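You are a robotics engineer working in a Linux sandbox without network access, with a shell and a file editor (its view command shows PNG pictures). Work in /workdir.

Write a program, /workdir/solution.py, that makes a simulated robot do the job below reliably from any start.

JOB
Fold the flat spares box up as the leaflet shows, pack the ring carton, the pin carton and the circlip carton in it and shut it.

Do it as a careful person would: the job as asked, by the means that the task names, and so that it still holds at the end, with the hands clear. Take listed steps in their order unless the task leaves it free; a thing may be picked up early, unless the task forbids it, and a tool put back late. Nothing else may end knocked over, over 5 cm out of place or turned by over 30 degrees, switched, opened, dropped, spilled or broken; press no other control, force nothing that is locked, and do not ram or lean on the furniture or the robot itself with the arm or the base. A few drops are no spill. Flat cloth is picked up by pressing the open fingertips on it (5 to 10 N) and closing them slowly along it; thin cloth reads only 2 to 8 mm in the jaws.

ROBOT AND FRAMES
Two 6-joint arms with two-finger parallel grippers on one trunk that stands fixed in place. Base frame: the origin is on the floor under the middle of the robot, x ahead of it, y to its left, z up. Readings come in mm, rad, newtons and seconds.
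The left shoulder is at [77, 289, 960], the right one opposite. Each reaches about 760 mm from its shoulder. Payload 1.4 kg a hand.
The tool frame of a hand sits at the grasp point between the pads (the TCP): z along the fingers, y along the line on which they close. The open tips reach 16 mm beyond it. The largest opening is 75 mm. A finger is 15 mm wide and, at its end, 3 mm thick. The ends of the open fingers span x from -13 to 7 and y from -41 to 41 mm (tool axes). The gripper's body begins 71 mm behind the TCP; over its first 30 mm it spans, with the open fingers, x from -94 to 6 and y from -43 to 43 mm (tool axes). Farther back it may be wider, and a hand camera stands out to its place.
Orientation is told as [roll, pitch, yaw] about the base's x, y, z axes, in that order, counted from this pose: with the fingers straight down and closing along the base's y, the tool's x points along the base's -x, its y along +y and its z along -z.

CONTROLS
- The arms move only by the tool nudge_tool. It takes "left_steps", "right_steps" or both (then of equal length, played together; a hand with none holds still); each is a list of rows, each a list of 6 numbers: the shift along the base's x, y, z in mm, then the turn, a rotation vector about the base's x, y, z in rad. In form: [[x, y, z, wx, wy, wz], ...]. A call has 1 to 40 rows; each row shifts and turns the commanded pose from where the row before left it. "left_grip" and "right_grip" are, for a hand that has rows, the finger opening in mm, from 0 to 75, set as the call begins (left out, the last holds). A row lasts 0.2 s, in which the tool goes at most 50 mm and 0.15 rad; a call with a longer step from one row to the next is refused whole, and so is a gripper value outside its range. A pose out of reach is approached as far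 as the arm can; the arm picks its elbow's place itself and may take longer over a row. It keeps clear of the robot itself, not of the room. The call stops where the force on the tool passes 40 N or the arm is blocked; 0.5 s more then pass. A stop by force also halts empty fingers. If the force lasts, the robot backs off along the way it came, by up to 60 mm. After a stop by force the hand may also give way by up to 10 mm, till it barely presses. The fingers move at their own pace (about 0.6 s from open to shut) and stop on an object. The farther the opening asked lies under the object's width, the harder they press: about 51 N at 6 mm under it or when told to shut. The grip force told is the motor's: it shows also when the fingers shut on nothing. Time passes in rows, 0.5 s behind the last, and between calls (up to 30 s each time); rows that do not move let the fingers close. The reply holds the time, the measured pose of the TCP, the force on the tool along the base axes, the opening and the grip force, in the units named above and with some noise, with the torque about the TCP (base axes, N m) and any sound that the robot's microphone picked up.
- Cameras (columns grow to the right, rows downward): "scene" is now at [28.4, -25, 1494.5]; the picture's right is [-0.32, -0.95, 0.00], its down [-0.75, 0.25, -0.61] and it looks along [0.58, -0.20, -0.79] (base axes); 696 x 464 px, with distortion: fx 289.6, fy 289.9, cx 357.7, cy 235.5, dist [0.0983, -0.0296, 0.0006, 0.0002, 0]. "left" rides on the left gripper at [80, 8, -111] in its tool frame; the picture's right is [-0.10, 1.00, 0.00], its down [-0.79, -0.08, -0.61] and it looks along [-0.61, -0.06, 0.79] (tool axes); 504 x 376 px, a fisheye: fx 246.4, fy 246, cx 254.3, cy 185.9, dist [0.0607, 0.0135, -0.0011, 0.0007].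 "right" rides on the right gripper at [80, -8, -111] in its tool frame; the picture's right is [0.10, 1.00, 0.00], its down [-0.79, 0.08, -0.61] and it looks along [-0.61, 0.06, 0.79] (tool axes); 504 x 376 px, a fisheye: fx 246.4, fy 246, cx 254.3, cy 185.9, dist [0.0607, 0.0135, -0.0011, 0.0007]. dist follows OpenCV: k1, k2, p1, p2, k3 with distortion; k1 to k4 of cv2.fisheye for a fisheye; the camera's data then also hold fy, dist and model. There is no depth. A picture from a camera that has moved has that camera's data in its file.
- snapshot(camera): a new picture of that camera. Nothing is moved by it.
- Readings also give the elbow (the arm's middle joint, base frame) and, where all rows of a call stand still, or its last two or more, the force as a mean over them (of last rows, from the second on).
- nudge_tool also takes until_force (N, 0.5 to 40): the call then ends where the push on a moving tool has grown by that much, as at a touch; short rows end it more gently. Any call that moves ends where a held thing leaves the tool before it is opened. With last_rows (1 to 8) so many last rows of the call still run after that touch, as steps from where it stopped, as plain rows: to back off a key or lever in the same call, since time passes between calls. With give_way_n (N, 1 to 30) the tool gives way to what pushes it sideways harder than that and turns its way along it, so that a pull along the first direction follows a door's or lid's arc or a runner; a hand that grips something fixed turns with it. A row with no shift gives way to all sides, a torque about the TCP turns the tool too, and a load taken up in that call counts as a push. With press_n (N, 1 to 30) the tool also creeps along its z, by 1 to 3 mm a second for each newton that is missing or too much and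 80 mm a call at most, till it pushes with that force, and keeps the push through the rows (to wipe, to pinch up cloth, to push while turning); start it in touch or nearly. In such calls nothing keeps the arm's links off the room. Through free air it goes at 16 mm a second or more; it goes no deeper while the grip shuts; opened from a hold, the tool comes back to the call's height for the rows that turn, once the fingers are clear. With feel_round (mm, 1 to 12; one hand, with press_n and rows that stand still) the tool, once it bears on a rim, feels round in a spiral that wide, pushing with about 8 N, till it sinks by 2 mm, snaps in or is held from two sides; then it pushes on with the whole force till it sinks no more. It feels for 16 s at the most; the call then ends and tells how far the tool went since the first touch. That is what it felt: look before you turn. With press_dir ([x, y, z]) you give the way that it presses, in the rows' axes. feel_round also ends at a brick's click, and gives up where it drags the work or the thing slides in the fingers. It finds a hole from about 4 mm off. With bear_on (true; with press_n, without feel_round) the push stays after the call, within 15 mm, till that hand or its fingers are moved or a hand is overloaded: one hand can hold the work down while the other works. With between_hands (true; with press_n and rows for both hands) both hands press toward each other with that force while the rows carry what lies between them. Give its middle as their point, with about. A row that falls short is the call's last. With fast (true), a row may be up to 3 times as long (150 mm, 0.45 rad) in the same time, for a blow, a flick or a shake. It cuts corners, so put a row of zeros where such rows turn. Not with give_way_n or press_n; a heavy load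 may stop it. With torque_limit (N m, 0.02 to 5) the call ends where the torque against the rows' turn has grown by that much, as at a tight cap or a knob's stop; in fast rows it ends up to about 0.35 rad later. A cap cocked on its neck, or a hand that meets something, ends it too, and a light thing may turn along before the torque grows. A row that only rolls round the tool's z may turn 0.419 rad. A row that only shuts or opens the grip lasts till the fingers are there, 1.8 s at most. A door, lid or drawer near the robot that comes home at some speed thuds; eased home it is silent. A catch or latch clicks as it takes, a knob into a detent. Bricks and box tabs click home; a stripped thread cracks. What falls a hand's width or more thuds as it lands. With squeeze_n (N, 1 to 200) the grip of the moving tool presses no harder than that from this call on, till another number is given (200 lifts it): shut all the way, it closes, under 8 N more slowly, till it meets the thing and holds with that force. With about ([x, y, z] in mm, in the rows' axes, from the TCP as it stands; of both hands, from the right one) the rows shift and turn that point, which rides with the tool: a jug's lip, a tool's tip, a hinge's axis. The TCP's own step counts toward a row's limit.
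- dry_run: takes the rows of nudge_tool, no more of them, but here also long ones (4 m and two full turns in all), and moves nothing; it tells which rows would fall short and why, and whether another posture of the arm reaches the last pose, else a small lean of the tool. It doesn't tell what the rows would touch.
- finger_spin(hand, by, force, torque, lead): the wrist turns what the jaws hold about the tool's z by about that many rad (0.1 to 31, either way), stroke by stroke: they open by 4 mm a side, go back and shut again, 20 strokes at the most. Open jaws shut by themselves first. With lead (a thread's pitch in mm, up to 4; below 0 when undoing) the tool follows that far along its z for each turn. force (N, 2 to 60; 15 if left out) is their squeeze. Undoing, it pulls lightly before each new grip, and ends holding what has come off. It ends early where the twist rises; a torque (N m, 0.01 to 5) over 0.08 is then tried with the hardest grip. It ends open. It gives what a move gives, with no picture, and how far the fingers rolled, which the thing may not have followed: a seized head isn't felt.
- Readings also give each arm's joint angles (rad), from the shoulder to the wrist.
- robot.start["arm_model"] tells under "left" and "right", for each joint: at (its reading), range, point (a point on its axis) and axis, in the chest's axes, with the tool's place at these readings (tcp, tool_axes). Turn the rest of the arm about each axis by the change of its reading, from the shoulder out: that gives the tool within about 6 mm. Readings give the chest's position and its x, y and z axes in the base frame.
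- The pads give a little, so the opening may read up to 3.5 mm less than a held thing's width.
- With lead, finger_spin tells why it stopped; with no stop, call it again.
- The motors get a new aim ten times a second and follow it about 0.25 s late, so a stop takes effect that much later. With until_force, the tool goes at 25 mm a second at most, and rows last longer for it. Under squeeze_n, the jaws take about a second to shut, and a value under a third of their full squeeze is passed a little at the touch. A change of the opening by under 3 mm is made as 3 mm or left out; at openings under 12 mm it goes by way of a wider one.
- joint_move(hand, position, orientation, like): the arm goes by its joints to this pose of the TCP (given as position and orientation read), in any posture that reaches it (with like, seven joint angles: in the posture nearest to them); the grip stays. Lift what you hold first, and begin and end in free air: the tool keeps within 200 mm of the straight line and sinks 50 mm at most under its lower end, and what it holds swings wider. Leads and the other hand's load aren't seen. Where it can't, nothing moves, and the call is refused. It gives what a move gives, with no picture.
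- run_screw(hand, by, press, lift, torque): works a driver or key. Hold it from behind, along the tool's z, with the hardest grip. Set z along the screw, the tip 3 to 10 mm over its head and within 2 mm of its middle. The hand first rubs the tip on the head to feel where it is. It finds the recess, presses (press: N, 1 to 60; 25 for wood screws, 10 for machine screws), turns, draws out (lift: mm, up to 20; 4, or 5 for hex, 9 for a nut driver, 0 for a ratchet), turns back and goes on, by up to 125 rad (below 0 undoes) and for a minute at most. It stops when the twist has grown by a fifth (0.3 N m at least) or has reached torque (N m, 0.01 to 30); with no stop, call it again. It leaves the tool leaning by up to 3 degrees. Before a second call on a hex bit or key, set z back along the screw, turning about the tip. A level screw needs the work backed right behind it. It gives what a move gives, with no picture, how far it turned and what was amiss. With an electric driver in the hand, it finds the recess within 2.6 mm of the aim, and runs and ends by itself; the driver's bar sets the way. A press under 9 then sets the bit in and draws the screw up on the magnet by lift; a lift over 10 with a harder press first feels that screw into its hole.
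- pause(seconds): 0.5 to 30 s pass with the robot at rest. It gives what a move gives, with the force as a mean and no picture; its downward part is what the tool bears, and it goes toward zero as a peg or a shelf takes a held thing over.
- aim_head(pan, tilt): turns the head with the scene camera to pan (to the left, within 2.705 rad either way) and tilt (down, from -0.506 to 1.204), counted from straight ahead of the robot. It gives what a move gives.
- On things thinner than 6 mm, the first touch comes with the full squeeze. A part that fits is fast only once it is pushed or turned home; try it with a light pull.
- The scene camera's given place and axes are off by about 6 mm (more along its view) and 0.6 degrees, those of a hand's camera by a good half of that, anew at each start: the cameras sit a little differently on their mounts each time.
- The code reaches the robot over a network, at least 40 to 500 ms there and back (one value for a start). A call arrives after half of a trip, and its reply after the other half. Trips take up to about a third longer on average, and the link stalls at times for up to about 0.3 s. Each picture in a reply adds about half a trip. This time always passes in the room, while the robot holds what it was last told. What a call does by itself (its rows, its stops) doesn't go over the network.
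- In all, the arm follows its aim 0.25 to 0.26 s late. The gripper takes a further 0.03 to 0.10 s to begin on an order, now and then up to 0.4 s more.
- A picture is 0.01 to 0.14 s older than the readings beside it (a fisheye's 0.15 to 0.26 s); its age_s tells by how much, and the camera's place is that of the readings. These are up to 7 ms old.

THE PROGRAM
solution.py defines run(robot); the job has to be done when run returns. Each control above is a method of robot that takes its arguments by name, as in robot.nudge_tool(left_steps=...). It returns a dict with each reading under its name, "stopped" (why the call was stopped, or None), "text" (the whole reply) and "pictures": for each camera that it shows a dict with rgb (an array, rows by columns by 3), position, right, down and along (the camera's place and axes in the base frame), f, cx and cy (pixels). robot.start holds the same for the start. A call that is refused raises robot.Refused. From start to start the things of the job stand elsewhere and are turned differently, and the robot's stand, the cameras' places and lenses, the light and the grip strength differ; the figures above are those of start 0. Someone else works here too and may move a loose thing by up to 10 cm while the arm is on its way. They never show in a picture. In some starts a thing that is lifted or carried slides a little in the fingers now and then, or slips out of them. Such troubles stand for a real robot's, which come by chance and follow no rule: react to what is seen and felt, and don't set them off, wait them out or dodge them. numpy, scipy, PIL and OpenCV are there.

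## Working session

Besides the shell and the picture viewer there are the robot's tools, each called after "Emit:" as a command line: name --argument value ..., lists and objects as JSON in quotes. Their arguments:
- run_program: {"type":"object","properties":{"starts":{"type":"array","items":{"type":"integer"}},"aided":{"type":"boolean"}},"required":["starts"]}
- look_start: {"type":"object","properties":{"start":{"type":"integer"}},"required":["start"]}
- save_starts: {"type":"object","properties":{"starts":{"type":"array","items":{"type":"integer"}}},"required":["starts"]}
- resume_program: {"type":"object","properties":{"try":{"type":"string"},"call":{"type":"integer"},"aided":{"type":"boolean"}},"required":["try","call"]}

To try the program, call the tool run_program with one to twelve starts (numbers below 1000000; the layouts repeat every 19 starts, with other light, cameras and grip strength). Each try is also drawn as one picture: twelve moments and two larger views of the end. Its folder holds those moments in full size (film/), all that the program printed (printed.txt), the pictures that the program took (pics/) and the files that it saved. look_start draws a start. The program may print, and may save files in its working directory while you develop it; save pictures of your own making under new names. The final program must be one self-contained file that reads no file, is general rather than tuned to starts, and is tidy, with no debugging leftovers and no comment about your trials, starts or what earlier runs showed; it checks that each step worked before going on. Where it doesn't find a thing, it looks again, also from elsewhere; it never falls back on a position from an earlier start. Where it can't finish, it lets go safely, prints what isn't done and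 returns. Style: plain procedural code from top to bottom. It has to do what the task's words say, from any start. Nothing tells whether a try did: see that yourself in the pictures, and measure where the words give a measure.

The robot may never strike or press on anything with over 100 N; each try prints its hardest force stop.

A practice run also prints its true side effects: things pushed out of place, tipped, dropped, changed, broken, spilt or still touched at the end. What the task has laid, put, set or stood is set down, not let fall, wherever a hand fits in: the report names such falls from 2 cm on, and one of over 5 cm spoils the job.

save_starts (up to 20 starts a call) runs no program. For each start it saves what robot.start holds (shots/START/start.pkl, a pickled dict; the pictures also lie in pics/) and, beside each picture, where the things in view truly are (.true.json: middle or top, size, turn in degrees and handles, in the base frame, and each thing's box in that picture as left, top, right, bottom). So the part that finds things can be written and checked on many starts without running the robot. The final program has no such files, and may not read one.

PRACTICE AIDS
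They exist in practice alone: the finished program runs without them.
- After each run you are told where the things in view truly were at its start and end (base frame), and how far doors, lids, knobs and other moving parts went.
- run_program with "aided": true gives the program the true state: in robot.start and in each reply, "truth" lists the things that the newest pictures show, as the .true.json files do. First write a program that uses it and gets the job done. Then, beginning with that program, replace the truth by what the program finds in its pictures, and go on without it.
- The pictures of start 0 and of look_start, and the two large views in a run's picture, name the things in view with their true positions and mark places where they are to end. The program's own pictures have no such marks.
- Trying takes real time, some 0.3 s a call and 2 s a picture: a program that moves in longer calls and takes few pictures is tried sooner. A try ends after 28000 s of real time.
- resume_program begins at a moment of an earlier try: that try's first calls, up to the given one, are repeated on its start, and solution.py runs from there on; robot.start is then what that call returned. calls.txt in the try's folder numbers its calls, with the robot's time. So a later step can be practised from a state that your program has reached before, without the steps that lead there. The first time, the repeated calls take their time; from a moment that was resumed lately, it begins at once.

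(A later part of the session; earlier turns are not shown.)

```bash
cd /workdir && cat src/e_motion.py src/f_clear.py
```

```text
# ---------------------------------------------------------------- moving

ROW_SHIFT, ROW_TURN = 46.0, 0.14
MOST_LEAD = 95.0  # how far the motors' aim may lie beyond the hand before the arm counts as blocked


def lead_joints(job, hand, path, offset=0.0):
    """Aims that make the joints follow path in spite of their friction, and the way each last went."""
    arm = job.arms[hand]
    lag = joint_lag(job, hand, path)
    play = arm_errors(job, hand)[0][5]
    before, way = arm.q + play * arm.way - JOINT_FLEX * joint_strain(job, hand), arm.way.copy()
    aims = []
    for q, dead, push in zip(path, lag, offset + 0 * path):
        way = np.clip(way + (q - before) / 0.0015, -1, 1)
        aims.append(q + way * (dead - play) + push)
        before = q
    return np.array(aims), way


def rows_for(hand, aims):
    """Splits each step between aims so that no row is too long. Returns the number of rows for each step."""
    position, rot = chain(hand, aims)[:2]
    shift = np.linalg.norm(np.diff(position, axis=0), axis=1)
    angle = np.linalg.norm(turn_between(rot[:-1], rot[1:]), axis=1)
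    return np.maximum(np.ceil(np.maximum(shift / ROW_SHIFT, angle / ROW_TURN) * 1.04), 1).astype(int)


def send(job, aims, grips=None, rest=0, **options):
    """Plays joint aims (the same number for each hand named). Returns why it stopped early, or None."""
    aims = {hand: np.vstack([job.arms[hand].aim, a, np.repeat(a[-1:], rest, 0)]) for hand, a in aims.items()}
    parts = np.max([rows_for(hand, a) for hand, a in aims.items()], 0)
    times = np.r_[0, np.concatenate([k + np.arange(1, n + 1) / n for k, n in enumerate(parts)])]
    aims = {hand: np.stack([np.interp(times, np.arange(len(a)), a[:, j]) for j in range(6)], 1)
            for hand, a in aims.items()}
    for first in range(0, len(times) - 1, 40):
        call = dict(options)
        for hand, a in aims.items():
            position, rot = chain(hand, a[first:first + 41])[:2]
            rows = np.hstack([np.diff(position, axis=0), turn_between(rot[:-1], rot[1:])])
            call[hand + "_steps"] = rows.round(6).tolist()
            if first == 0 and grips and grips.get(hand) is not None:
                call[hand + "_grip"] = float(grips[hand])
            job.arms[hand].aim = a[first:first + 41][-1]
        reply = job.robot.nudge_tool(**call)
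        take_reply(job, reply)
        if reply["stopped"] or "out of reach" in reply["text"]:
            for hand in aims:
                job.arms[hand].aim, job.arms[hand].lost = job.arms[hand].q.copy(), 0.03
            return reply["stopped"] or "out of reach"
    return None


def follow(job, paths, grips=None, rest=0, free=False, pushes=None, beside=None, **options):
    """Moves true hands through poses, one for each row. With free, nothing touches them at the end."""
    aims, ways, starts = dict(beside or {}), {}, {}
    for hand, (positions, rots) in paths.items():
        q, room = motor_joints(job, hand, positions, rots)
        if room.min() < -0.03:
            raise Failed(f"the {hand} hand cannot reach where it is needed")
        offset = push_offset(hand, q, pushes[hand]) if pushes and hand in pushes else 0.0
        aims[hand], ways[hand] = lead_joints(job, hand, q, offset)
        lead = np.linalg.norm(chain(hand, aims[hand])[0] - chain(hand, q)[0], axis=1, keepdims=True)
        aims[hand] = aims[hand] - offset * np.maximum(1 - MOST_LEAD / lead, 0)
        aims[hand] = np.clip(aims[hand], JOINT_LOW + 0.005, JOINT_HIGH - 0.005)
        starts[hand] = np.vstack([job.arms[hand].q, q])
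    stopped = send(job, aims, grips, rest, **options)
    for hand in paths:
        job.arms[hand].way = ways[hand]
        if free and not stopped:
            learn_lag(job, hand, starts[hand])
    return stopped


def learn_lag(job, hand, path):
    """After a free move, corrects the aim that the robot is thought to hold, by where the joints came to rest."""
    arm = job.arms[hand]
    went = np.array([(path[-1] - path[k]) * arm.way for k in range(max(len(path) - 4, 0), len(path) - 1)]).max(0)
    clear = went > 0.006 + 2 * (arm.lost > 0.01) * JOINT_LAG
    lag = joint_lag(job, hand, arm.q)
    miss = (arm.aim - arm.q - arm.way * lag) * clear
    gain = arm.lost ** 2 / (arm.lost ** 2 + 0.003 ** 2)
    arm.aim = arm.aim - gain * miss
    arm.lag_scale = np.clip(arm.lag_scale + 0.08 * (1 - gain) * miss * arm.way / lag, 0.6, 1.6)
    arm.lost = np.hypot(np.sqrt(1 - gain * clear) * arm.lost, 0.0005)


def push_offset(hand, q, pushes):
    """How far beyond q the joints have to be aimed for the fingertips to press with these forces (N).

    Three more columns, if there are any, give a moment (N mm).
    """
    pushes = np.asarray(pushes, float)[..., None, :]
    position, rot, points, axes = chain(hand, q)
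    torques = (np.cross(axes, (position + rot @ TIP)[..., None, :] - points) * pushes[..., :3]).sum(-1)
    if pushes.shape[-1] > 3:
        torques = torques + (axes * pushes[..., 3:]).sum(-1)
    return torques / 1000 * (1 / JOINT_STIFFNESS + JOINT_FLEX)


def line(start, end, step=25.0, tip=TIP, rows=None):
    """Poses from start (left out) to end that move the point tip along a straight line."""
    a, b = place(start, tip), place(end, tip)
    rotvec = turn_between(start[1], end[1])
    rows = rows or int(max(np.linalg.norm(b - a) / step, np.linalg.norm(rotvec) / min(step / 220, 0.11))) + 1
    share = np.arange(1, rows + 1)[:, None] / rows
    rots = turn(share * rotvec) @ start[1]
    return a + share * (b - a) - rots @ tip, rots


def at_tip(point, rot, tip=TIP):
    return np.asarray(point, float) - rot @ tip, rot


def joined(*paths):
    return np.concatenate([p[0] for p in paths]), np.concatenate([p[1] for p in paths])


def settle(job, hand, pose, tip=TIP, within=1.2, tries=4):
    """Corrects a free hand till the point tip is where pose puts it."""
    for _ in range(tries):
        if np.linalg.norm(tip_place(job, hand, tip) - place(pose, tip)) < within:
            break
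        follow(job, {hand: line(tool_pose(job, hand), pose, tip=tip, rows=1)}, free=True)


def slide(job, hand, pose, step=25.0, grip=None, tip=TIP, free=True, **options):
    return follow(job, {hand: line(tool_pose(job, hand), pose, step, tip)}, {hand: grip}, free=free, **options)


def through(job, hand, points, rot, tip, forces=None, brace=None, **options):
    """Takes the tool's point tip through points, one for each row, while the holding hand bears the forces brace."""
    points = np.asarray(points, float)
    path = (points - rot @ tip, np.broadcast_to(rot, (len(points), 3, 3)))
    helper, beside = job.arms[OTHER[hand]], {}
    if brace is not None and helper.holds is not None:
        level = np.asarray(brace) * [-0.6, -0.6, 0]
        beside[OTHER[hand]] = helper.hold_aim + push_offset(OTHER[hand], helper.q, level[:, None])[:, 0]
    if follow(job, {hand: path}, pushes=None if forces is None else {hand: np.asarray(forces)}, beside=beside, **options):
        raise Failed(f"the {hand} hand was stopped at the box")


def wait(job, seconds):
    take_reply(job, job.robot.pause(seconds=seconds))


def shut_jaws(job, hand, squeeze):
    """Grips with a squeeze (N). Returns the opening."""
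    arm = job.arms[hand]
    arm.gripping = True
    send(job, {hand: arm.aim[None]}, {hand: 0}, rest=8, squeeze_n=squeeze)
    return arm.opening


def open_jaws(job, hand, opening):
    arm = job.arms[hand]
    for _ in range(3):
        send(job, {hand: arm.aim[None]}, {hand: opening}, rest=2, squeeze_n=200)
        if arm.opening > opening - 6:
            arm.gripping, arm.load = False, None
            return
    raise Failed(f"the {hand} hand does not open")


def tool_choices(toward, tilts, leans, twists, sift=True):
    """Rotations whose fingertips tilt toward a heading and lean across it (degrees)."""
    tilt, lean, twist = grid_points(tilts, leans, twists).T * DEG
    rots = spin(2, toward) @ spin(1, -tilt) @ spin(0, lean) @ spin(2, twist) @ DOWN
    return rots[rots[:, 2, 2] < -0.62] if sift else rots


def hand_rotation(heading, lean, lean_heading=None):
    """The fingers' tips lean toward lean_heading; upright, the camera looks toward heading."""
    lean_heading = heading if lean_heading is None else lean_heading
    return spin(2, lean_heading) @ spin(1, -np.asarray(lean)) @ spin(2, heading - np.asarray(lean_heading)) @ DOWN


def bearing(hand, point):
    return heading_of(point[:2] - ARM_BASE[hand][:2])


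def park_pose(hand):
    side = np.sign(ARM_BASE[hand][1])
    return np.array([310.0, side * 380, 1040.0]), hand_rotation(side * 0.3, 0.33)


# ---------------------------------------------------------------- keeping clear

FINGER_BALLS = np.array([[x, y, z, r] for xs, y, z, r in (
    ((-4, 3), 1.4, 13, 3), ((-8.5, -2.5, 3.5), 1.9, 7, 3.5), ((-13.5, -5.5, 3), 3, 0, 4.5),
    ((-20.5, -9, 2.5), 4.2, -9, 5.5), ((-28, -13, 2), 5.8, -20, 7), ((-39.5, -19.5, 0.5), 8.3, -34, 9.5),
    ((-63, -42, -21, -1.5), 12, -51, 13)) for x in xs])
BODY_BALLS = np.array([[x, y, -79, 18] for x in (-78, -52, -26, -1) for y in (-31, 0, 31)]
                      + [[-44, 0, z, 36] for z in (-115, -150, -180)]
                      + [[88, 0, -122, 32], [50, 0, -120, 13], [22, 0, -120, 16]])
# Rows: the joint at which a link begins, a share of its length, the radius, and a shift along the wrist's axis.
LINK_BALLS = np.array([[3, 1, 32, 85], [3, 1, 33, 45], [3, 0.5, 42, 0], [3, 0, 45, 0], [2, 0.85, 42, 0],
                       [2, 0.65, 45, 0], [2, 0.45, 50, 0], [2, 0.22, 60, 0], [2, 0, 68, 0], [1, 0.7, 48, 0],
                       [1, 0.45, 48, 0]])
RADII = np.concatenate([FINGER_BALLS[:, 3], FINGER_BALLS[:, 3], BODY_BALLS[:, 3], LINK_BALLS[:, 2]])
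FINGER_SIDE = np.repeat([1, -1, 0], [len(FINGER_BALLS)] * 2 + [len(BODY_BALLS) + len(LINK_BALLS)])
NEAR_TIP = np.concatenate([FINGER_BALLS[:, 2] > -12] * 2 + [np.zeros(len(BODY_BALLS) + len(LINK_BALLS), bool)])
CAMERA_BALL = 2 * len(FINGER_BALLS) + len(BODY_BALLS) - 3
COARSE = ~NEAR_TIP | (RADII == 4.5)
SHELF_POSE, SHELF_HALF = (np.array([0.0, 0.0, 852.0]), np.eye(3)), np.array([168.0, 425.0, 28.0])
WIDE, PINCH_OPENING = 75.0, 38.0


def arm_balls(hand, q, position, rot, opening):
    """Middles of the balls that cover a hand at these poses, and its arm."""
    fingers = [FINGER_BALLS[:, :3] * [1, side, 1] for side in (1, -1)]
    spread = (rot[..., 1] * np.asarray(opening)[..., None] / 2)[..., None, :] * FINGER_SIDE[:-len(LINK_BALLS), None]
    points, axes = chain(hand, q)[2:]
    first, share = LINK_BALLS[:, 0].astype(int), LINK_BALLS[:, 1:2]
    links = points[..., first, :] * (1 - share) + points[..., first + 1, :] * share + axes[..., 4:5, :] * LINK_BALLS[:, 3:]
    return np.concatenate([position[..., None, :] + spread + turned(rot, np.vstack(fingers + [BODY_BALLS[:, :3]])), links], -2)


def present_balls(job, hand):
    arm = job.arms[hand]
    return arm_balls(hand, arm.q, *tool_pose(job, hand), arm.opening)


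def shelf_gaps(balls):
    gaps = block_gaps(SHELF_POSE, SHELF_HALF, balls) - RADII - 6
    gaps[..., -2:] = np.inf
    return gaps


def room_gaps(job, balls):
    """Each ball's distance from the table, the robot's shelf, the leaflet and the loose cartons."""
    gaps = np.minimum(shelf_gaps(balls) + RADII, thing_gaps(job, balls))
    own_arm = np.linalg.norm(balls[..., -6:, :] - balls[..., CAMERA_BALL, None, :], axis=-1) - RADII[-6:]
    gaps[..., CAMERA_BALL] = np.minimum(gaps[..., CAMERA_BALL], own_arm.min(-1, initial=999))
    return np.minimum(gaps, np.where(NEAR_TIP, np.inf, balls[..., 2] - job.x[2] - HALF_CARD)) - RADII


def card_gaps(poses, balls, touched=(), touching=NEAR_TIP):
    """Each ball's distance from the raised panels. Balls marked in touching may meet the touched ones;
    a name with ~ before it is left out altogether."""
    gaps = np.full(balls.shape[:-1], 99.0)
    heights = balls[..., 2] - RADII
    for panel, pose in zip(PANELS, poses):
        top = (panel.corners @ pose[1][2, :2]).max() + pose[0][2]
        if top > poses[0][0][2] + 2 and "~" + panel.name not in touched:
            near = (heights < top + 25) & ~(touching & (panel.name in touched))
            gaps[near] = np.minimum(gaps[near], panel_distance(panel, pose, balls[near]))
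    return np.where(gaps < 99, gaps - RADII, gaps)


def arms_gap(balls, others):
    """Least distance of each set of balls from the sets of the other arm."""
    a = balls[..., COARSE, :].astype(np.float32)
    b = others[..., COARSE, :].reshape(-1, 3).astype(np.float32)
    squares = (a * a).sum(-1)[..., None] + (b * b).sum(-1) - 2 * a @ b.T
    gaps = np.sqrt(np.maximum(squares, 0)) - np.resize(RADII[COARSE], len(b)).astype(np.float32)
    return (gaps.min(-1) - RADII[COARSE]).min(-1)


def crowding(gap, least, ample):
    """A cost that is 0 for an ample gap, 1 for the least that will do, and soon far more below it."""
    short = np.maximum(ample - gap, 0) / (ample - least)
    return short ** 2 + 30 * np.maximum(short - 1, 0)


def aimed_balls(hand, q, forces, opening):
    """The balls where the motors aim while they push, which the robot keeps clear of itself, and the joints' room."""
    aims = q + push_offset(hand, q, forces)
    return arm_balls(hand, aims, *chain(hand, aims)[:2], opening), np.minimum(aims - JOINT_LOW, JOINT_HIGH - aims).min(-1)


def path_costs(job, hand, positions, rots, opening, stages, forces, touched=(), touching=NEAR_TIP):
    """Rates candidate paths (first axis). stages has the panels' poses at each step (second axis)."""
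    q, room = motor_joints(job, hand, positions, rots)
    costs = crowding(room.min(1), 0.06, 0.35) + 40 * (np.abs(np.diff(q, axis=1)) > 1.2).any((1, 2))
    keep = np.flatnonzero(costs < 6)
    balls = arm_balls(hand, q[keep], positions[keep], rots[keep], opening)
    gaps = room_gaps(job, balls)
    for k, poses in enumerate(stages):
        gaps[:, k] = np.minimum(gaps[:, k], card_gaps(poses, balls[:, k], touched, touching))
    costs = costs[keep] + crowding((gaps / np.where(FINGER_SIDE != 0, 1.0, 2.0)).min((1, 2), initial=99), 3, 10)
    keep, balls, costs = keep[costs < 8], balls[costs < 8], costs[costs < 8]
    aimed, room = aimed_balls(hand, q[keep], np.broadcast_to(forces, q.shape[:2] + np.shape(forces)[-1:])[keep], opening)
    costs += crowding(room.min(1), 0.03, 0.12) + crowding(shelf_gaps(aimed).min((1, 2), initial=99), 6, 22)
    costs += crowding(MOST_LEAD - np.linalg.norm(aimed[..., 0, :] - balls[..., 0, :], axis=-1).max(1, initial=0), 0, 25)
    costs += job.variety * job.random.random(len(costs))
    return SimpleNamespace(keep=keep, costs=costs, balls=balls, aimed=aimed)


def hand_gaps(job, hand, q, opening, poses):
    """The balls of a free hand at these joint positions, and its clearance at each."""
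    position, rot = true_chain(job, hand, q, 0.0)[:2]
    balls = arm_balls(hand, q, position, rot, opening)
    gaps = np.minimum(room_gaps(job, balls), card_gaps(poses, balls)).min(1)
    gaps = np.minimum(gaps, (balls[:, NEAR_TIP, 2].min(1) - table_height(job) - 6))
    if job.arms[hand].load is not None:
        load = position[:, None] + turned(rot, job.arms[hand].load)
        apart = [panel_distance(panel, pose, load) for panel, pose in zip(PANELS, poses)]
        gaps = np.minimum(gaps, np.min(apart + [thing_gaps(job, load), load[..., 2] - table_height(job)], (0, 2)))
    other = job.arms[OTHER[hand]]
    aimed = aimed_balls(OTHER[hand], other.aim, np.zeros(3), other.opening)[0]
    return balls, np.minimum(gaps, arms_gap(balls, np.array([present_balls(job, OTHER[hand]), aimed])) - 12)


def random_step(job, hand, q):
    """Joint positions near q, more often higher up and nearer to where the hand parks."""
    random = job.random
    position, rot = true_chain(job, hand, q, 0.0)[:2]
    home = motor_joints(job, hand, *park_pose(hand))[0]
    way = (EZ * random.uniform(0.2, 1) + unit((ARM_BASE[hand] - position) * [1, 1, 0]) * random.uniform(0, 0.7)
           + random.normal(0, 0.35, 3) * [1, 1, 0])
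    step, room = motor_joints(job, hand, position + random.uniform(20, 110) * way, rot)
    if room < 0.03 or random.random() < 0.3:
        step = q + (home - q) * random.uniform(0, 0.5, 6) + random.normal(0, 0.08, 6) - [0, 0.1, 0, 0, 0, 0]
    return np.clip(step, JOINT_LOW + [0.05, 0.05, 0.45, 0.05, 0.05, 0.05], JOINT_HIGH - 0.05)


def find_route(job, hand, goal, opening):
    """Joint positions through which the hand gets clear of everything to the joints goal."""
    start, poses = job.arms[hand].q, present_panels(job)
    ends, end_gaps = hand_gaps(job, hand, np.array([start, goal]), opening, poses)

    def clear(a, b, slack):
        balls, gaps = hand_gaps(job, hand, np.linspace(a, b, int(np.abs(b - a).max() / 0.04) + 2), opening, poses)
        need = np.linalg.norm(balls[:, None] - ends, axis=-1).max(-1) * 0.2 + np.minimum(end_gaps, 15) - 3
        return (gaps >= np.minimum(need.min(1), 18) - slack).all()

    trees, route = ([[start]], [[goal]]), [start, goal]
    for attempt in range(1200):
        slack = attempt / 100
        if attempt == 0 and clear(start, goal, slack):
            break
        tree, other = trees[attempt % 2], trees[1 - attempt % 2]
        branch = tree[job.random.integers(len(tree))]
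        step = random_step(job, hand, branch[-1])
        if clear(branch[-1], step, slack):
            tree.append(branch + [step])
            meeting = other[job.random.integers(len(other) // 2, len(other))]
            if clear(step, meeting[-1], slack):
                route = (tree[-1] + meeting[::-1])[::1 - 2 * (attempt % 2)]
                break
    else:
        raise Failed(f"no clear way was found for the {hand} hand")
    short = [0]
    while short[-1] < len(route) - 1:
        short.append(next((k for k in range(len(route) - 1, short[-1] + 1, -1)
                           if clear(route[short[-1]], route[k], slack)), short[-1] + 1))
    return [route[k] for k in short]


def travel(job, hand, pose, grip=None, speed=1.0):
    """Takes a free hand to a pose by a clear route."""
    goal, room = motor_joints(job, hand, *pose)
    if room < -0.03:
        raise Failed(f"the {hand} hand cannot reach where it is needed")
    opening = job.arms[hand].opening
    route = find_route(job, hand, goal, opening if grip is None else max(grip, opening))
    fine = np.concatenate([np.linspace(a, b, 30) for a, b in zip(route, route[1:])])
    tips = chain(hand, fine)[0]
    length = np.r_[0, np.cumsum(np.maximum(np.abs(np.diff(fine, axis=0)).max(1) / 0.1,
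                                           np.linalg.norm(np.diff(tips, axis=0), axis=1) / 34) + 1e-6)] / speed
    share = np.sin(np.linspace(0, 1.25, int(length[-1] * 1.2) + 3)[1:]) / np.sin(1.25)
    q = np.stack([np.interp(share * length[-1], length, fine[:, j]) for j in range(6)], 1)
    if follow(job, {hand: true_chain(job, hand, q, 0.0)[:2]}, {hand: grip}, free=True):
        raise Failed(f"the {hand} hand met something on its way")


def stand_off(job, hand, distance=30.0):
    """Lets go, and draws a hand back from what it touches."""
    arm = job.arms[hand]
    position, rot = tool_pose(job, hand)
    ways = [EZ - 0.6 * rot[:, 2], EZ + unit((ARM_BASE[hand] - position) * [1, 1, 0]), -rot[:, 2]]
    if arm.gripping:
        send(job, {hand: arm.q[None]}, rest=1)
        open_jaws(job, hand, min(max(PINCH_OPENING, arm.opening + 12), WIDE))
        ways, distance = ways[-1:] + ways, max(distance, 45)
    arm.holds = None
    for way in ways:
        goal = (position + distance * unit(way), rot)
        if motor_joints(job, hand, *goal)[1] > 0:
            follow(job, {hand: line(tool_pose(job, hand), goal, 12)}, free=True)
            return


def park(job, hand):
    if job.arms[hand].holds is not None:
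        stand_off(job, hand)
    if np.linalg.norm(tool_pose(job, hand)[0] - park_pose(hand)[0]) > 40:
        travel(job, hand, park_pose(hand))
```

```bash
cd /workdir && cat src/g_survey.py src/h_hold.py
```

```text
# ---------------------------------------------------------------- looking round

def take_view(job, name):
    return new_view(job, name, take_picture(job, name))


def look(job, name):
    """Takes a picture and corrects the filter by the box's edges in it."""
    view = take_view(job, name)
    fit_box(job, view)
    return view


def glance(job, hand):
    """Checks the box with a hand's camera, and with the other cameras too if anything is in doubt."""
    loosen(job, 1.0, 0.5 * DEG)
    views, trial = [take_view(job, hand)], twin(job)
    fit_box(trial, views[0])
    if crease_spreads(job).max() > 6 * DEG or fit_share(views) < 0.75:
        views, trial = views + [take_view(job, name) for name in (OTHER[hand], "scene")], twin(job)
        read_creases(trial, views)
    if fit_share(views) < 0.65:
        raise Failed("the box does not look as it should")
    job.x, job.cov = trial.x, trial.cov


def aim_head(job, pan):
    take_reply(job, job.robot.aim_head(pan=float(pan), tilt=1.0))


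def locate_box(job, near, reach):
    """Searches the head camera's pictures for the box. Returns the view that shows it."""
    for pan in (0.0, -0.5, 0.5):
        aim_head(job, heading_of(near) + pan)
        view, trial = take_view(job, "scene"), twin(job)
        score, x, y, yaw = find_box(job, view, near, reach, np.arange(0, 360, 4) * DEG)
        trial.x[STAND] = x, y, wrap(yaw)
        loosen(trial, shift=12)
        read_creases(trial, [view])
        if score > 0.4 and fit_share([view]) > 0.65:
            job.x, job.cov = trial.x, trial.cov
            return view
    raise Failed("the box was not found")


def look_again(job):
    """With the hands parked, finds where the box is and how it is folded."""
    loosen(job, 4, 5 * DEG)
    aim_head(job, heading_of(job.x))
    views, trial = [take_view(job, name) for name in ("scene", *HANDS)], twin(job)
    read_creases(trial, views)
    if fit_share(views[:1]) > 0.85:
        job.x, job.cov = trial.x, trial.cov
    else:
        locate_box(job, job.x[:2], 300)
        read_creases(job, views)


def view_pose(job, hand, target, distance, twist=0.0, sideways=0.0):
    """A clear pose from which the hand's camera sees target just beyond the fingertips, or None."""
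    toward = bearing(hand, target)
    eye, axes = camera_mount(job, hand)
    for lean in np.arange(0, 1.0, 0.1):
        rot = hand_rotation(toward + twist, np.hypot(lean, sideways), toward + np.arctan2(sideways, lean))
        position = target - rot @ (eye + distance * unit(axes @ [0, -0.2, 1]))
        position[2] = max(position[2], job.x[2] + 75)
        q, room = motor_joints(job, hand, position, rot)
        if room > 0.12 and hand_gaps(job, hand, q[None], WIDE, present_panels(job))[1][0] > 25:
            return position, rot
    return None


def calibrate(job, hand):
    """Looks at the flat blank from several postures, which shows the arm's and the camera's errors."""
    fingers = 0
    for twist, sideways, distance in ((0, 0, 300), (0.9, 0.3, 260), (-0.9, -0.3, 260), (0, 0, 235)):
        pose = view_pose(job, hand, in_box(job, [0, 30, 0]), distance, twist, sideways)
        if pose is None:
            continue
        travel(job, hand, pose, WIDE)
        wait(job, 0.5)
        picture = take_picture(job, hand)
        if fingers < 2:
            fingers += fit_fingers(job, hand, picture)
        view, trial = new_view(job, hand, picture), twin(job)
        fit_box(trial, view)
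        if fit_share([view]) > 0.7:
            job.x, job.cov = trial.x, trial.cov
        else:
            park(job, hand)
            look_again(job)
    park(job, hand)


def note_cartons(job, view, names):
    """Notes where a view shows these cartons. Returns those that it does not show."""
    return [name for name in names if not find_carton(job, view, name, np.array([420.0, 0, 0]), 480)]


def search_cartons(job, names):
    """Looks for cartons with the head, then with the hands' cameras. Returns those that were not found."""
    for pan in (-0.4, 0.3):
        if names:
            aim_head(job, pan)
            names = note_cartons(job, look(job, "scene"), names)
    aim_head(job, heading_of(job.x))
    for hand, x, y in (("right", 270, -120), ("right", 480, -120), ("left", 270, 150), ("left", 480, 150)):
        pose = view_pose(job, hand, np.array([x, y, job.x[2]]), 330) if names else None
        if pose is not None:
            travel(job, hand, pose, WIDE)
            names = note_cartons(job, look(job, hand), names)
            park(job, hand)
    return names


def survey(job):
    """Finds the blank, the leaflet, the table and the cartons, and the errors of the arms and cameras."""
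    paths = {hand: line(tool_pose(job, hand), park_pose(hand), rows=12) for hand in HANDS}
    follow(job, paths, {hand: WIDE for hand in HANDS}, free=True)
    view = locate_box(job, np.array([400.0, 80.0]), 400)
    for pan in (0.7, -0.3):
        if find_leaflet(job, view):
            break
        aim_head(job, pan)
        view = look(job, "scene")
    for hand in HANDS:
        calibrate(job, hand)
    aim_head(job, heading_of(job.x))
    view = look(job, "scene")
    find_leaflet(job, view)
    find_table(job, view)
    search_cartons(job, note_cartons(job, view, CARTON_SIZE))


# ---------------------------------------------------------------- holding the box down

HOLD_FORCE = 16.0
HOLD_SPOTS = {"floor": grid_points([-64, -32, 0, 32, 64], [-40, -20, 0, 20, 40], [HALF_CARD]),
              "front": grid_points([-50, -25, 0, 25, 50], [-68], [24]),
              "rim": grid_points([-50, -25, 0, 25, 50], [-69], [49.6])}
NO_PLAN = SimpleNamespace(total=14.0)


def claw_points(opening, sides=(1, -1)):
    """Points along the edges of the fingers' ends."""
    z = np.r_[np.arange(16, 6, -0.5), np.arange(6, -26, -1.5)]
    back, front, thick = (np.interp(-z, -FINGER[:, 0], FINGER[:, k]) for k in (1, 2, 3))
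    edges = [np.stack([x, y, z], 1) for x in (back, front) for y in (0 * thick, thick)]
    edges += [np.array([[x, y, 16] for x in np.linspace(-5, 6, 12) for y in (0, 1.25, 2.5)])]
    return np.vstack([(np.vstack(edges) + [0, opening / 2, 0]) * [1, side, 1] for side in sides])


def lowest_point(rot, opening=0.0):
    """The tool's point that is lowest at each of these rotations."""
    points = claw_points(opening)
    points = points[points[:, 2] == 16]
    return points[turned(rot, points)[..., 2].argmin(-1)]


def hold_choices(job, hand, support, stages):
    """Ways in which the hand could press on the floor, or pinch the front wall, while the box goes through stages."""
    spots = HOLD_SPOTS[support]
    point = in_box(job, spots)
    if support == "floor":
        toward = bearing(hand, point.mean(0))
        twist, lean, sideways = grid_points([-1.5, -1, -0.5, 0, 0.5, 1, 1.5], [0, 0.2, 0.4, 0.55, 0.7, 0.85],
                                            [-0.5, -0.25, 0, 0.25, 0.5]).T
        rots = hand_rotation(toward + twist, np.hypot(lean, sideways), toward + np.arctan2(sideways, lean))
        square = tool_choices(box_heading(job, EY), [-24, -12, 0, 12, 24], np.arange(-36, 37, 12), [90, 270])
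        rots, twist = np.concatenate([rots, square]), np.r_[twist, np.ones(len(square))]
        opening, force, touched, awkward = 0, HOLD_FORCE, (), 0.03 * twist ** 2
    elif support == "rim":
        rots = tool_choices(box_heading(job, EY), [14, 22, 30, 38], np.arange(-36, 37, 12), [90, 270])
        opening, force, touched, awkward = 0, HOLD_FORCE, FRONT_PANELS, 0
    else:
        rots = tool_choices(box_heading(job, EY), [0], np.arange(-40, 41, 10), [90, 270])
        opening, force, touched, awkward = PINCH_OPENING, HOLD_FORCE / 2, FRONT_PANELS, 0
    positions = point[:, None] - np.einsum("nij,nj->ni", rots, lowest_point(rots))
    spot, pick = np.divmod(np.arange(len(spots) * len(rots)), len(rots))
    rated = path_costs(job, hand, positions.reshape(-1, 1, 3), rots[pick][:, None], opening, [], -force * EZ)
    spot, pick = spot[rated.keep], pick[rated.keep]
    choices = SimpleNamespace(spots=spots[spot], rots=rots[pick], balls=rated.balls[:, 0], aimed=rated.aimed[:, 0],
                              costs=rated.costs + 0.4 + (1 + rots[:, 2, 2] + awkward)[pick])
    arm = job.arms[hand]
    if arm.holds is not None and np.linalg.norm(spots - arm.holds, axis=1).min() < 1:
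        present = dict(spots=arm.holds, rots=np.zeros((3, 3)), balls=present_balls(job, hand), costs=job.variety,
                       aimed=aimed_balls(hand, arm.aim, np.zeros(3), 0)[0])
        for key, value in present.items():
            setattr(choices, key, np.concatenate([getattr(choices, key), [value]]))
    gaps = card_gaps(stages[0], choices.balls, touched, FINGER_SIDE != 0)
    for poses in stages[1:]:
        still = ["~" + p.name for p, a, b in zip(PANELS, poses, stages[0]) if np.allclose(a[1], b[1])]
        gaps = np.minimum(gaps, card_gaps(poses, choices.balls, [*touched, *still], FINGER_SIDE != 0))
    choices.costs += crowding((gaps / np.where(FINGER_SIDE != 0, 1.0, 1.5)).min(-1, initial=99), 4, 14)
    return choices


def hold_strain(job, spots, points, forces):
    """How near the floor, held at each of the spots, comes to tipping or turning under forces at points."""
    box = box_pose(job.x)
    points, forces = local(box, points), forces @ box[1]
    down = HOLD_FORCE - forces[:, 2]
    centres = (HOLD_FORCE * spots[:, None] - forces[:, 2:] * points + forces * points[:, 2:]) / down[:, None]
    twists = np.cross(points - spots[:, None], forces)[..., 2] / down
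    return (crowding(-outside(PANELS[0], centres).max(1), 5, 45)
            + 0.5 * (np.abs(twists).max(1) / 20) ** 2)


def best_few(rated, count):
    """Indices into rated of its cheapest candidates whose hands lie well apart."""
    costs, picks = rated.costs.copy(), []
    body = rated.balls[:, rated.balls.shape[1] // 2, [CAMERA_BALL, CAMERA_BALL - 1]].reshape(len(costs), 6)
    while len(picks) < count and len(costs) and costs.min() < 10:
        picks.append(costs.argmin())
        costs[np.linalg.norm(body - body[picks[-1]], axis=1) < 75] = np.inf
    return picks


def pair_up(job, options, support, stages):
    """Picks the best of the working hand's options that leaves the other hand a way to hold the support down."""
    choices, best = {}, NO_PLAN
    for option in sorted(options, key=lambda o: o.cost):
        if option.cost >= best.total:
            break
        helper = OTHER[option.hand]
        if helper not in choices:
            choices[helper] = hold_choices(job, helper, support, stages)
        holds = choices[helper]
        if len(holds.costs) == 0:
            continue
        costs = holds.costs + (support == "floor") * hold_strain(job, holds.spots, option.points, option.forces)
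        for few in np.array_split(np.argsort(costs)[:720], 12):
            few = few[option.cost + costs[few] < best.total]
            if len(few) == 0:
                break
            totals = option.cost + costs[few] + crowding(arms_gap(holds.balls[few], option.balls), 20, 50)
            few, totals = few[totals < best.total], totals[totals < best.total]
            totals += crowding(arms_gap(holds.aimed[few], option.aimed), 14, 30)
            if len(few) and totals.min() < best.total:
                pick, best = few[totals.argmin()], option
                best.total, best.support, best.spot, best.hold_rot = totals.min(), support, holds.spots[pick], holds.rots[pick]
    return best


def press_down(job, hand, spot, rot):
    """Holds the box down with the shut fingers of one hand."""
    tip = lowest_point(rot)
    if job.arms[hand].holds is not None:
        stand_off(job, hand)
    travel(job, hand, at_tip(in_box(job, spot) + 22 * EZ, rot, tip), 0)
    if spot[2] > HALF_CARD:
        glance(job, hand)
        settle(job, hand, at_tip(in_box(job, spot) + 16 * EZ, rot, tip), tip)
    path = line(tool_pose(job, hand), at_tip(in_box(job, spot), rot, tip), tip=tip, rows=4)
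    path = joined(path, *[(path[0][-1:], path[1][-1:])] * 7)
    job.arms[hand].holds = spot
    rising = [0, 0, 0, 0.03, 0.08, 0.15, 0.3, 0.5, 0.7, 0.87, 1]
    if follow(job, {hand: path}, pushes={hand: np.outer(rising, -HOLD_FORCE * EZ)}):
        raise Failed(f"the {hand} hand could not hold the box down")


def pinch_wall(job, hand, spot, rot):
    """Takes a standing wall between the jaws."""
    tip = lowest_point(rot) * [1, 0, 1]
    if job.arms[hand].holds is not None:
        stand_off(job, hand)
    pose = at_tip(in_box(job, spot), rot, tip)
    travel(job, hand, (pose[0] - rot[:, 2] * 45 / -rot[2, 2], rot), PINCH_OPENING)
    glance(job, hand)
    slide(job, hand, at_tip(in_box(job, spot), rot, tip), 12)
    job.arms[hand].holds = spot
    thinnest, thickest = (5, 14) if job.locked else (0.7, 6)
    if not thinnest < shut_jaws(job, hand, 32) < thickest:
        raise Failed(f"the {hand} hand missed a wall of the box")


def make_room(job, hand, pose):
    """Parks the other hand if it is in the way of this pose."""
    balls = arm_balls(hand, motor_joints(job, hand, *pose)[0], *pose, 0)
    if arms_gap(balls, present_balls(job, OTHER[hand])) < 45:
        park(job, OTHER[hand])


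def take_hold(job, plan):
    """Puts the helping hand where the plan wants it, if it is not there yet."""
    helper = OTHER[plan.hand]
    if job.arms[plan.hand].holds is not None:
        stand_off(job, plan.hand)
    if not plan.hold_rot.any():
        return
    make_room(job, helper, at_tip(in_box(job, plan.spot), plan.hold_rot))
    if plan.support == "front":
        pinch_wall(job, helper, plan.spot, plan.hold_rot)
        through(job, helper, [tool_pose(job, helper)[0] - EZ] * 4, plan.hold_rot, np.zeros(3),
                np.outer([0.1, 0.2, 0.35, 0.5], -HOLD_FORCE * EZ))
    else:
        press_down(job, helper, plan.spot, plan.hold_rot)
    job.arms[helper].hold_aim = job.arms[helper].aim.copy()
```

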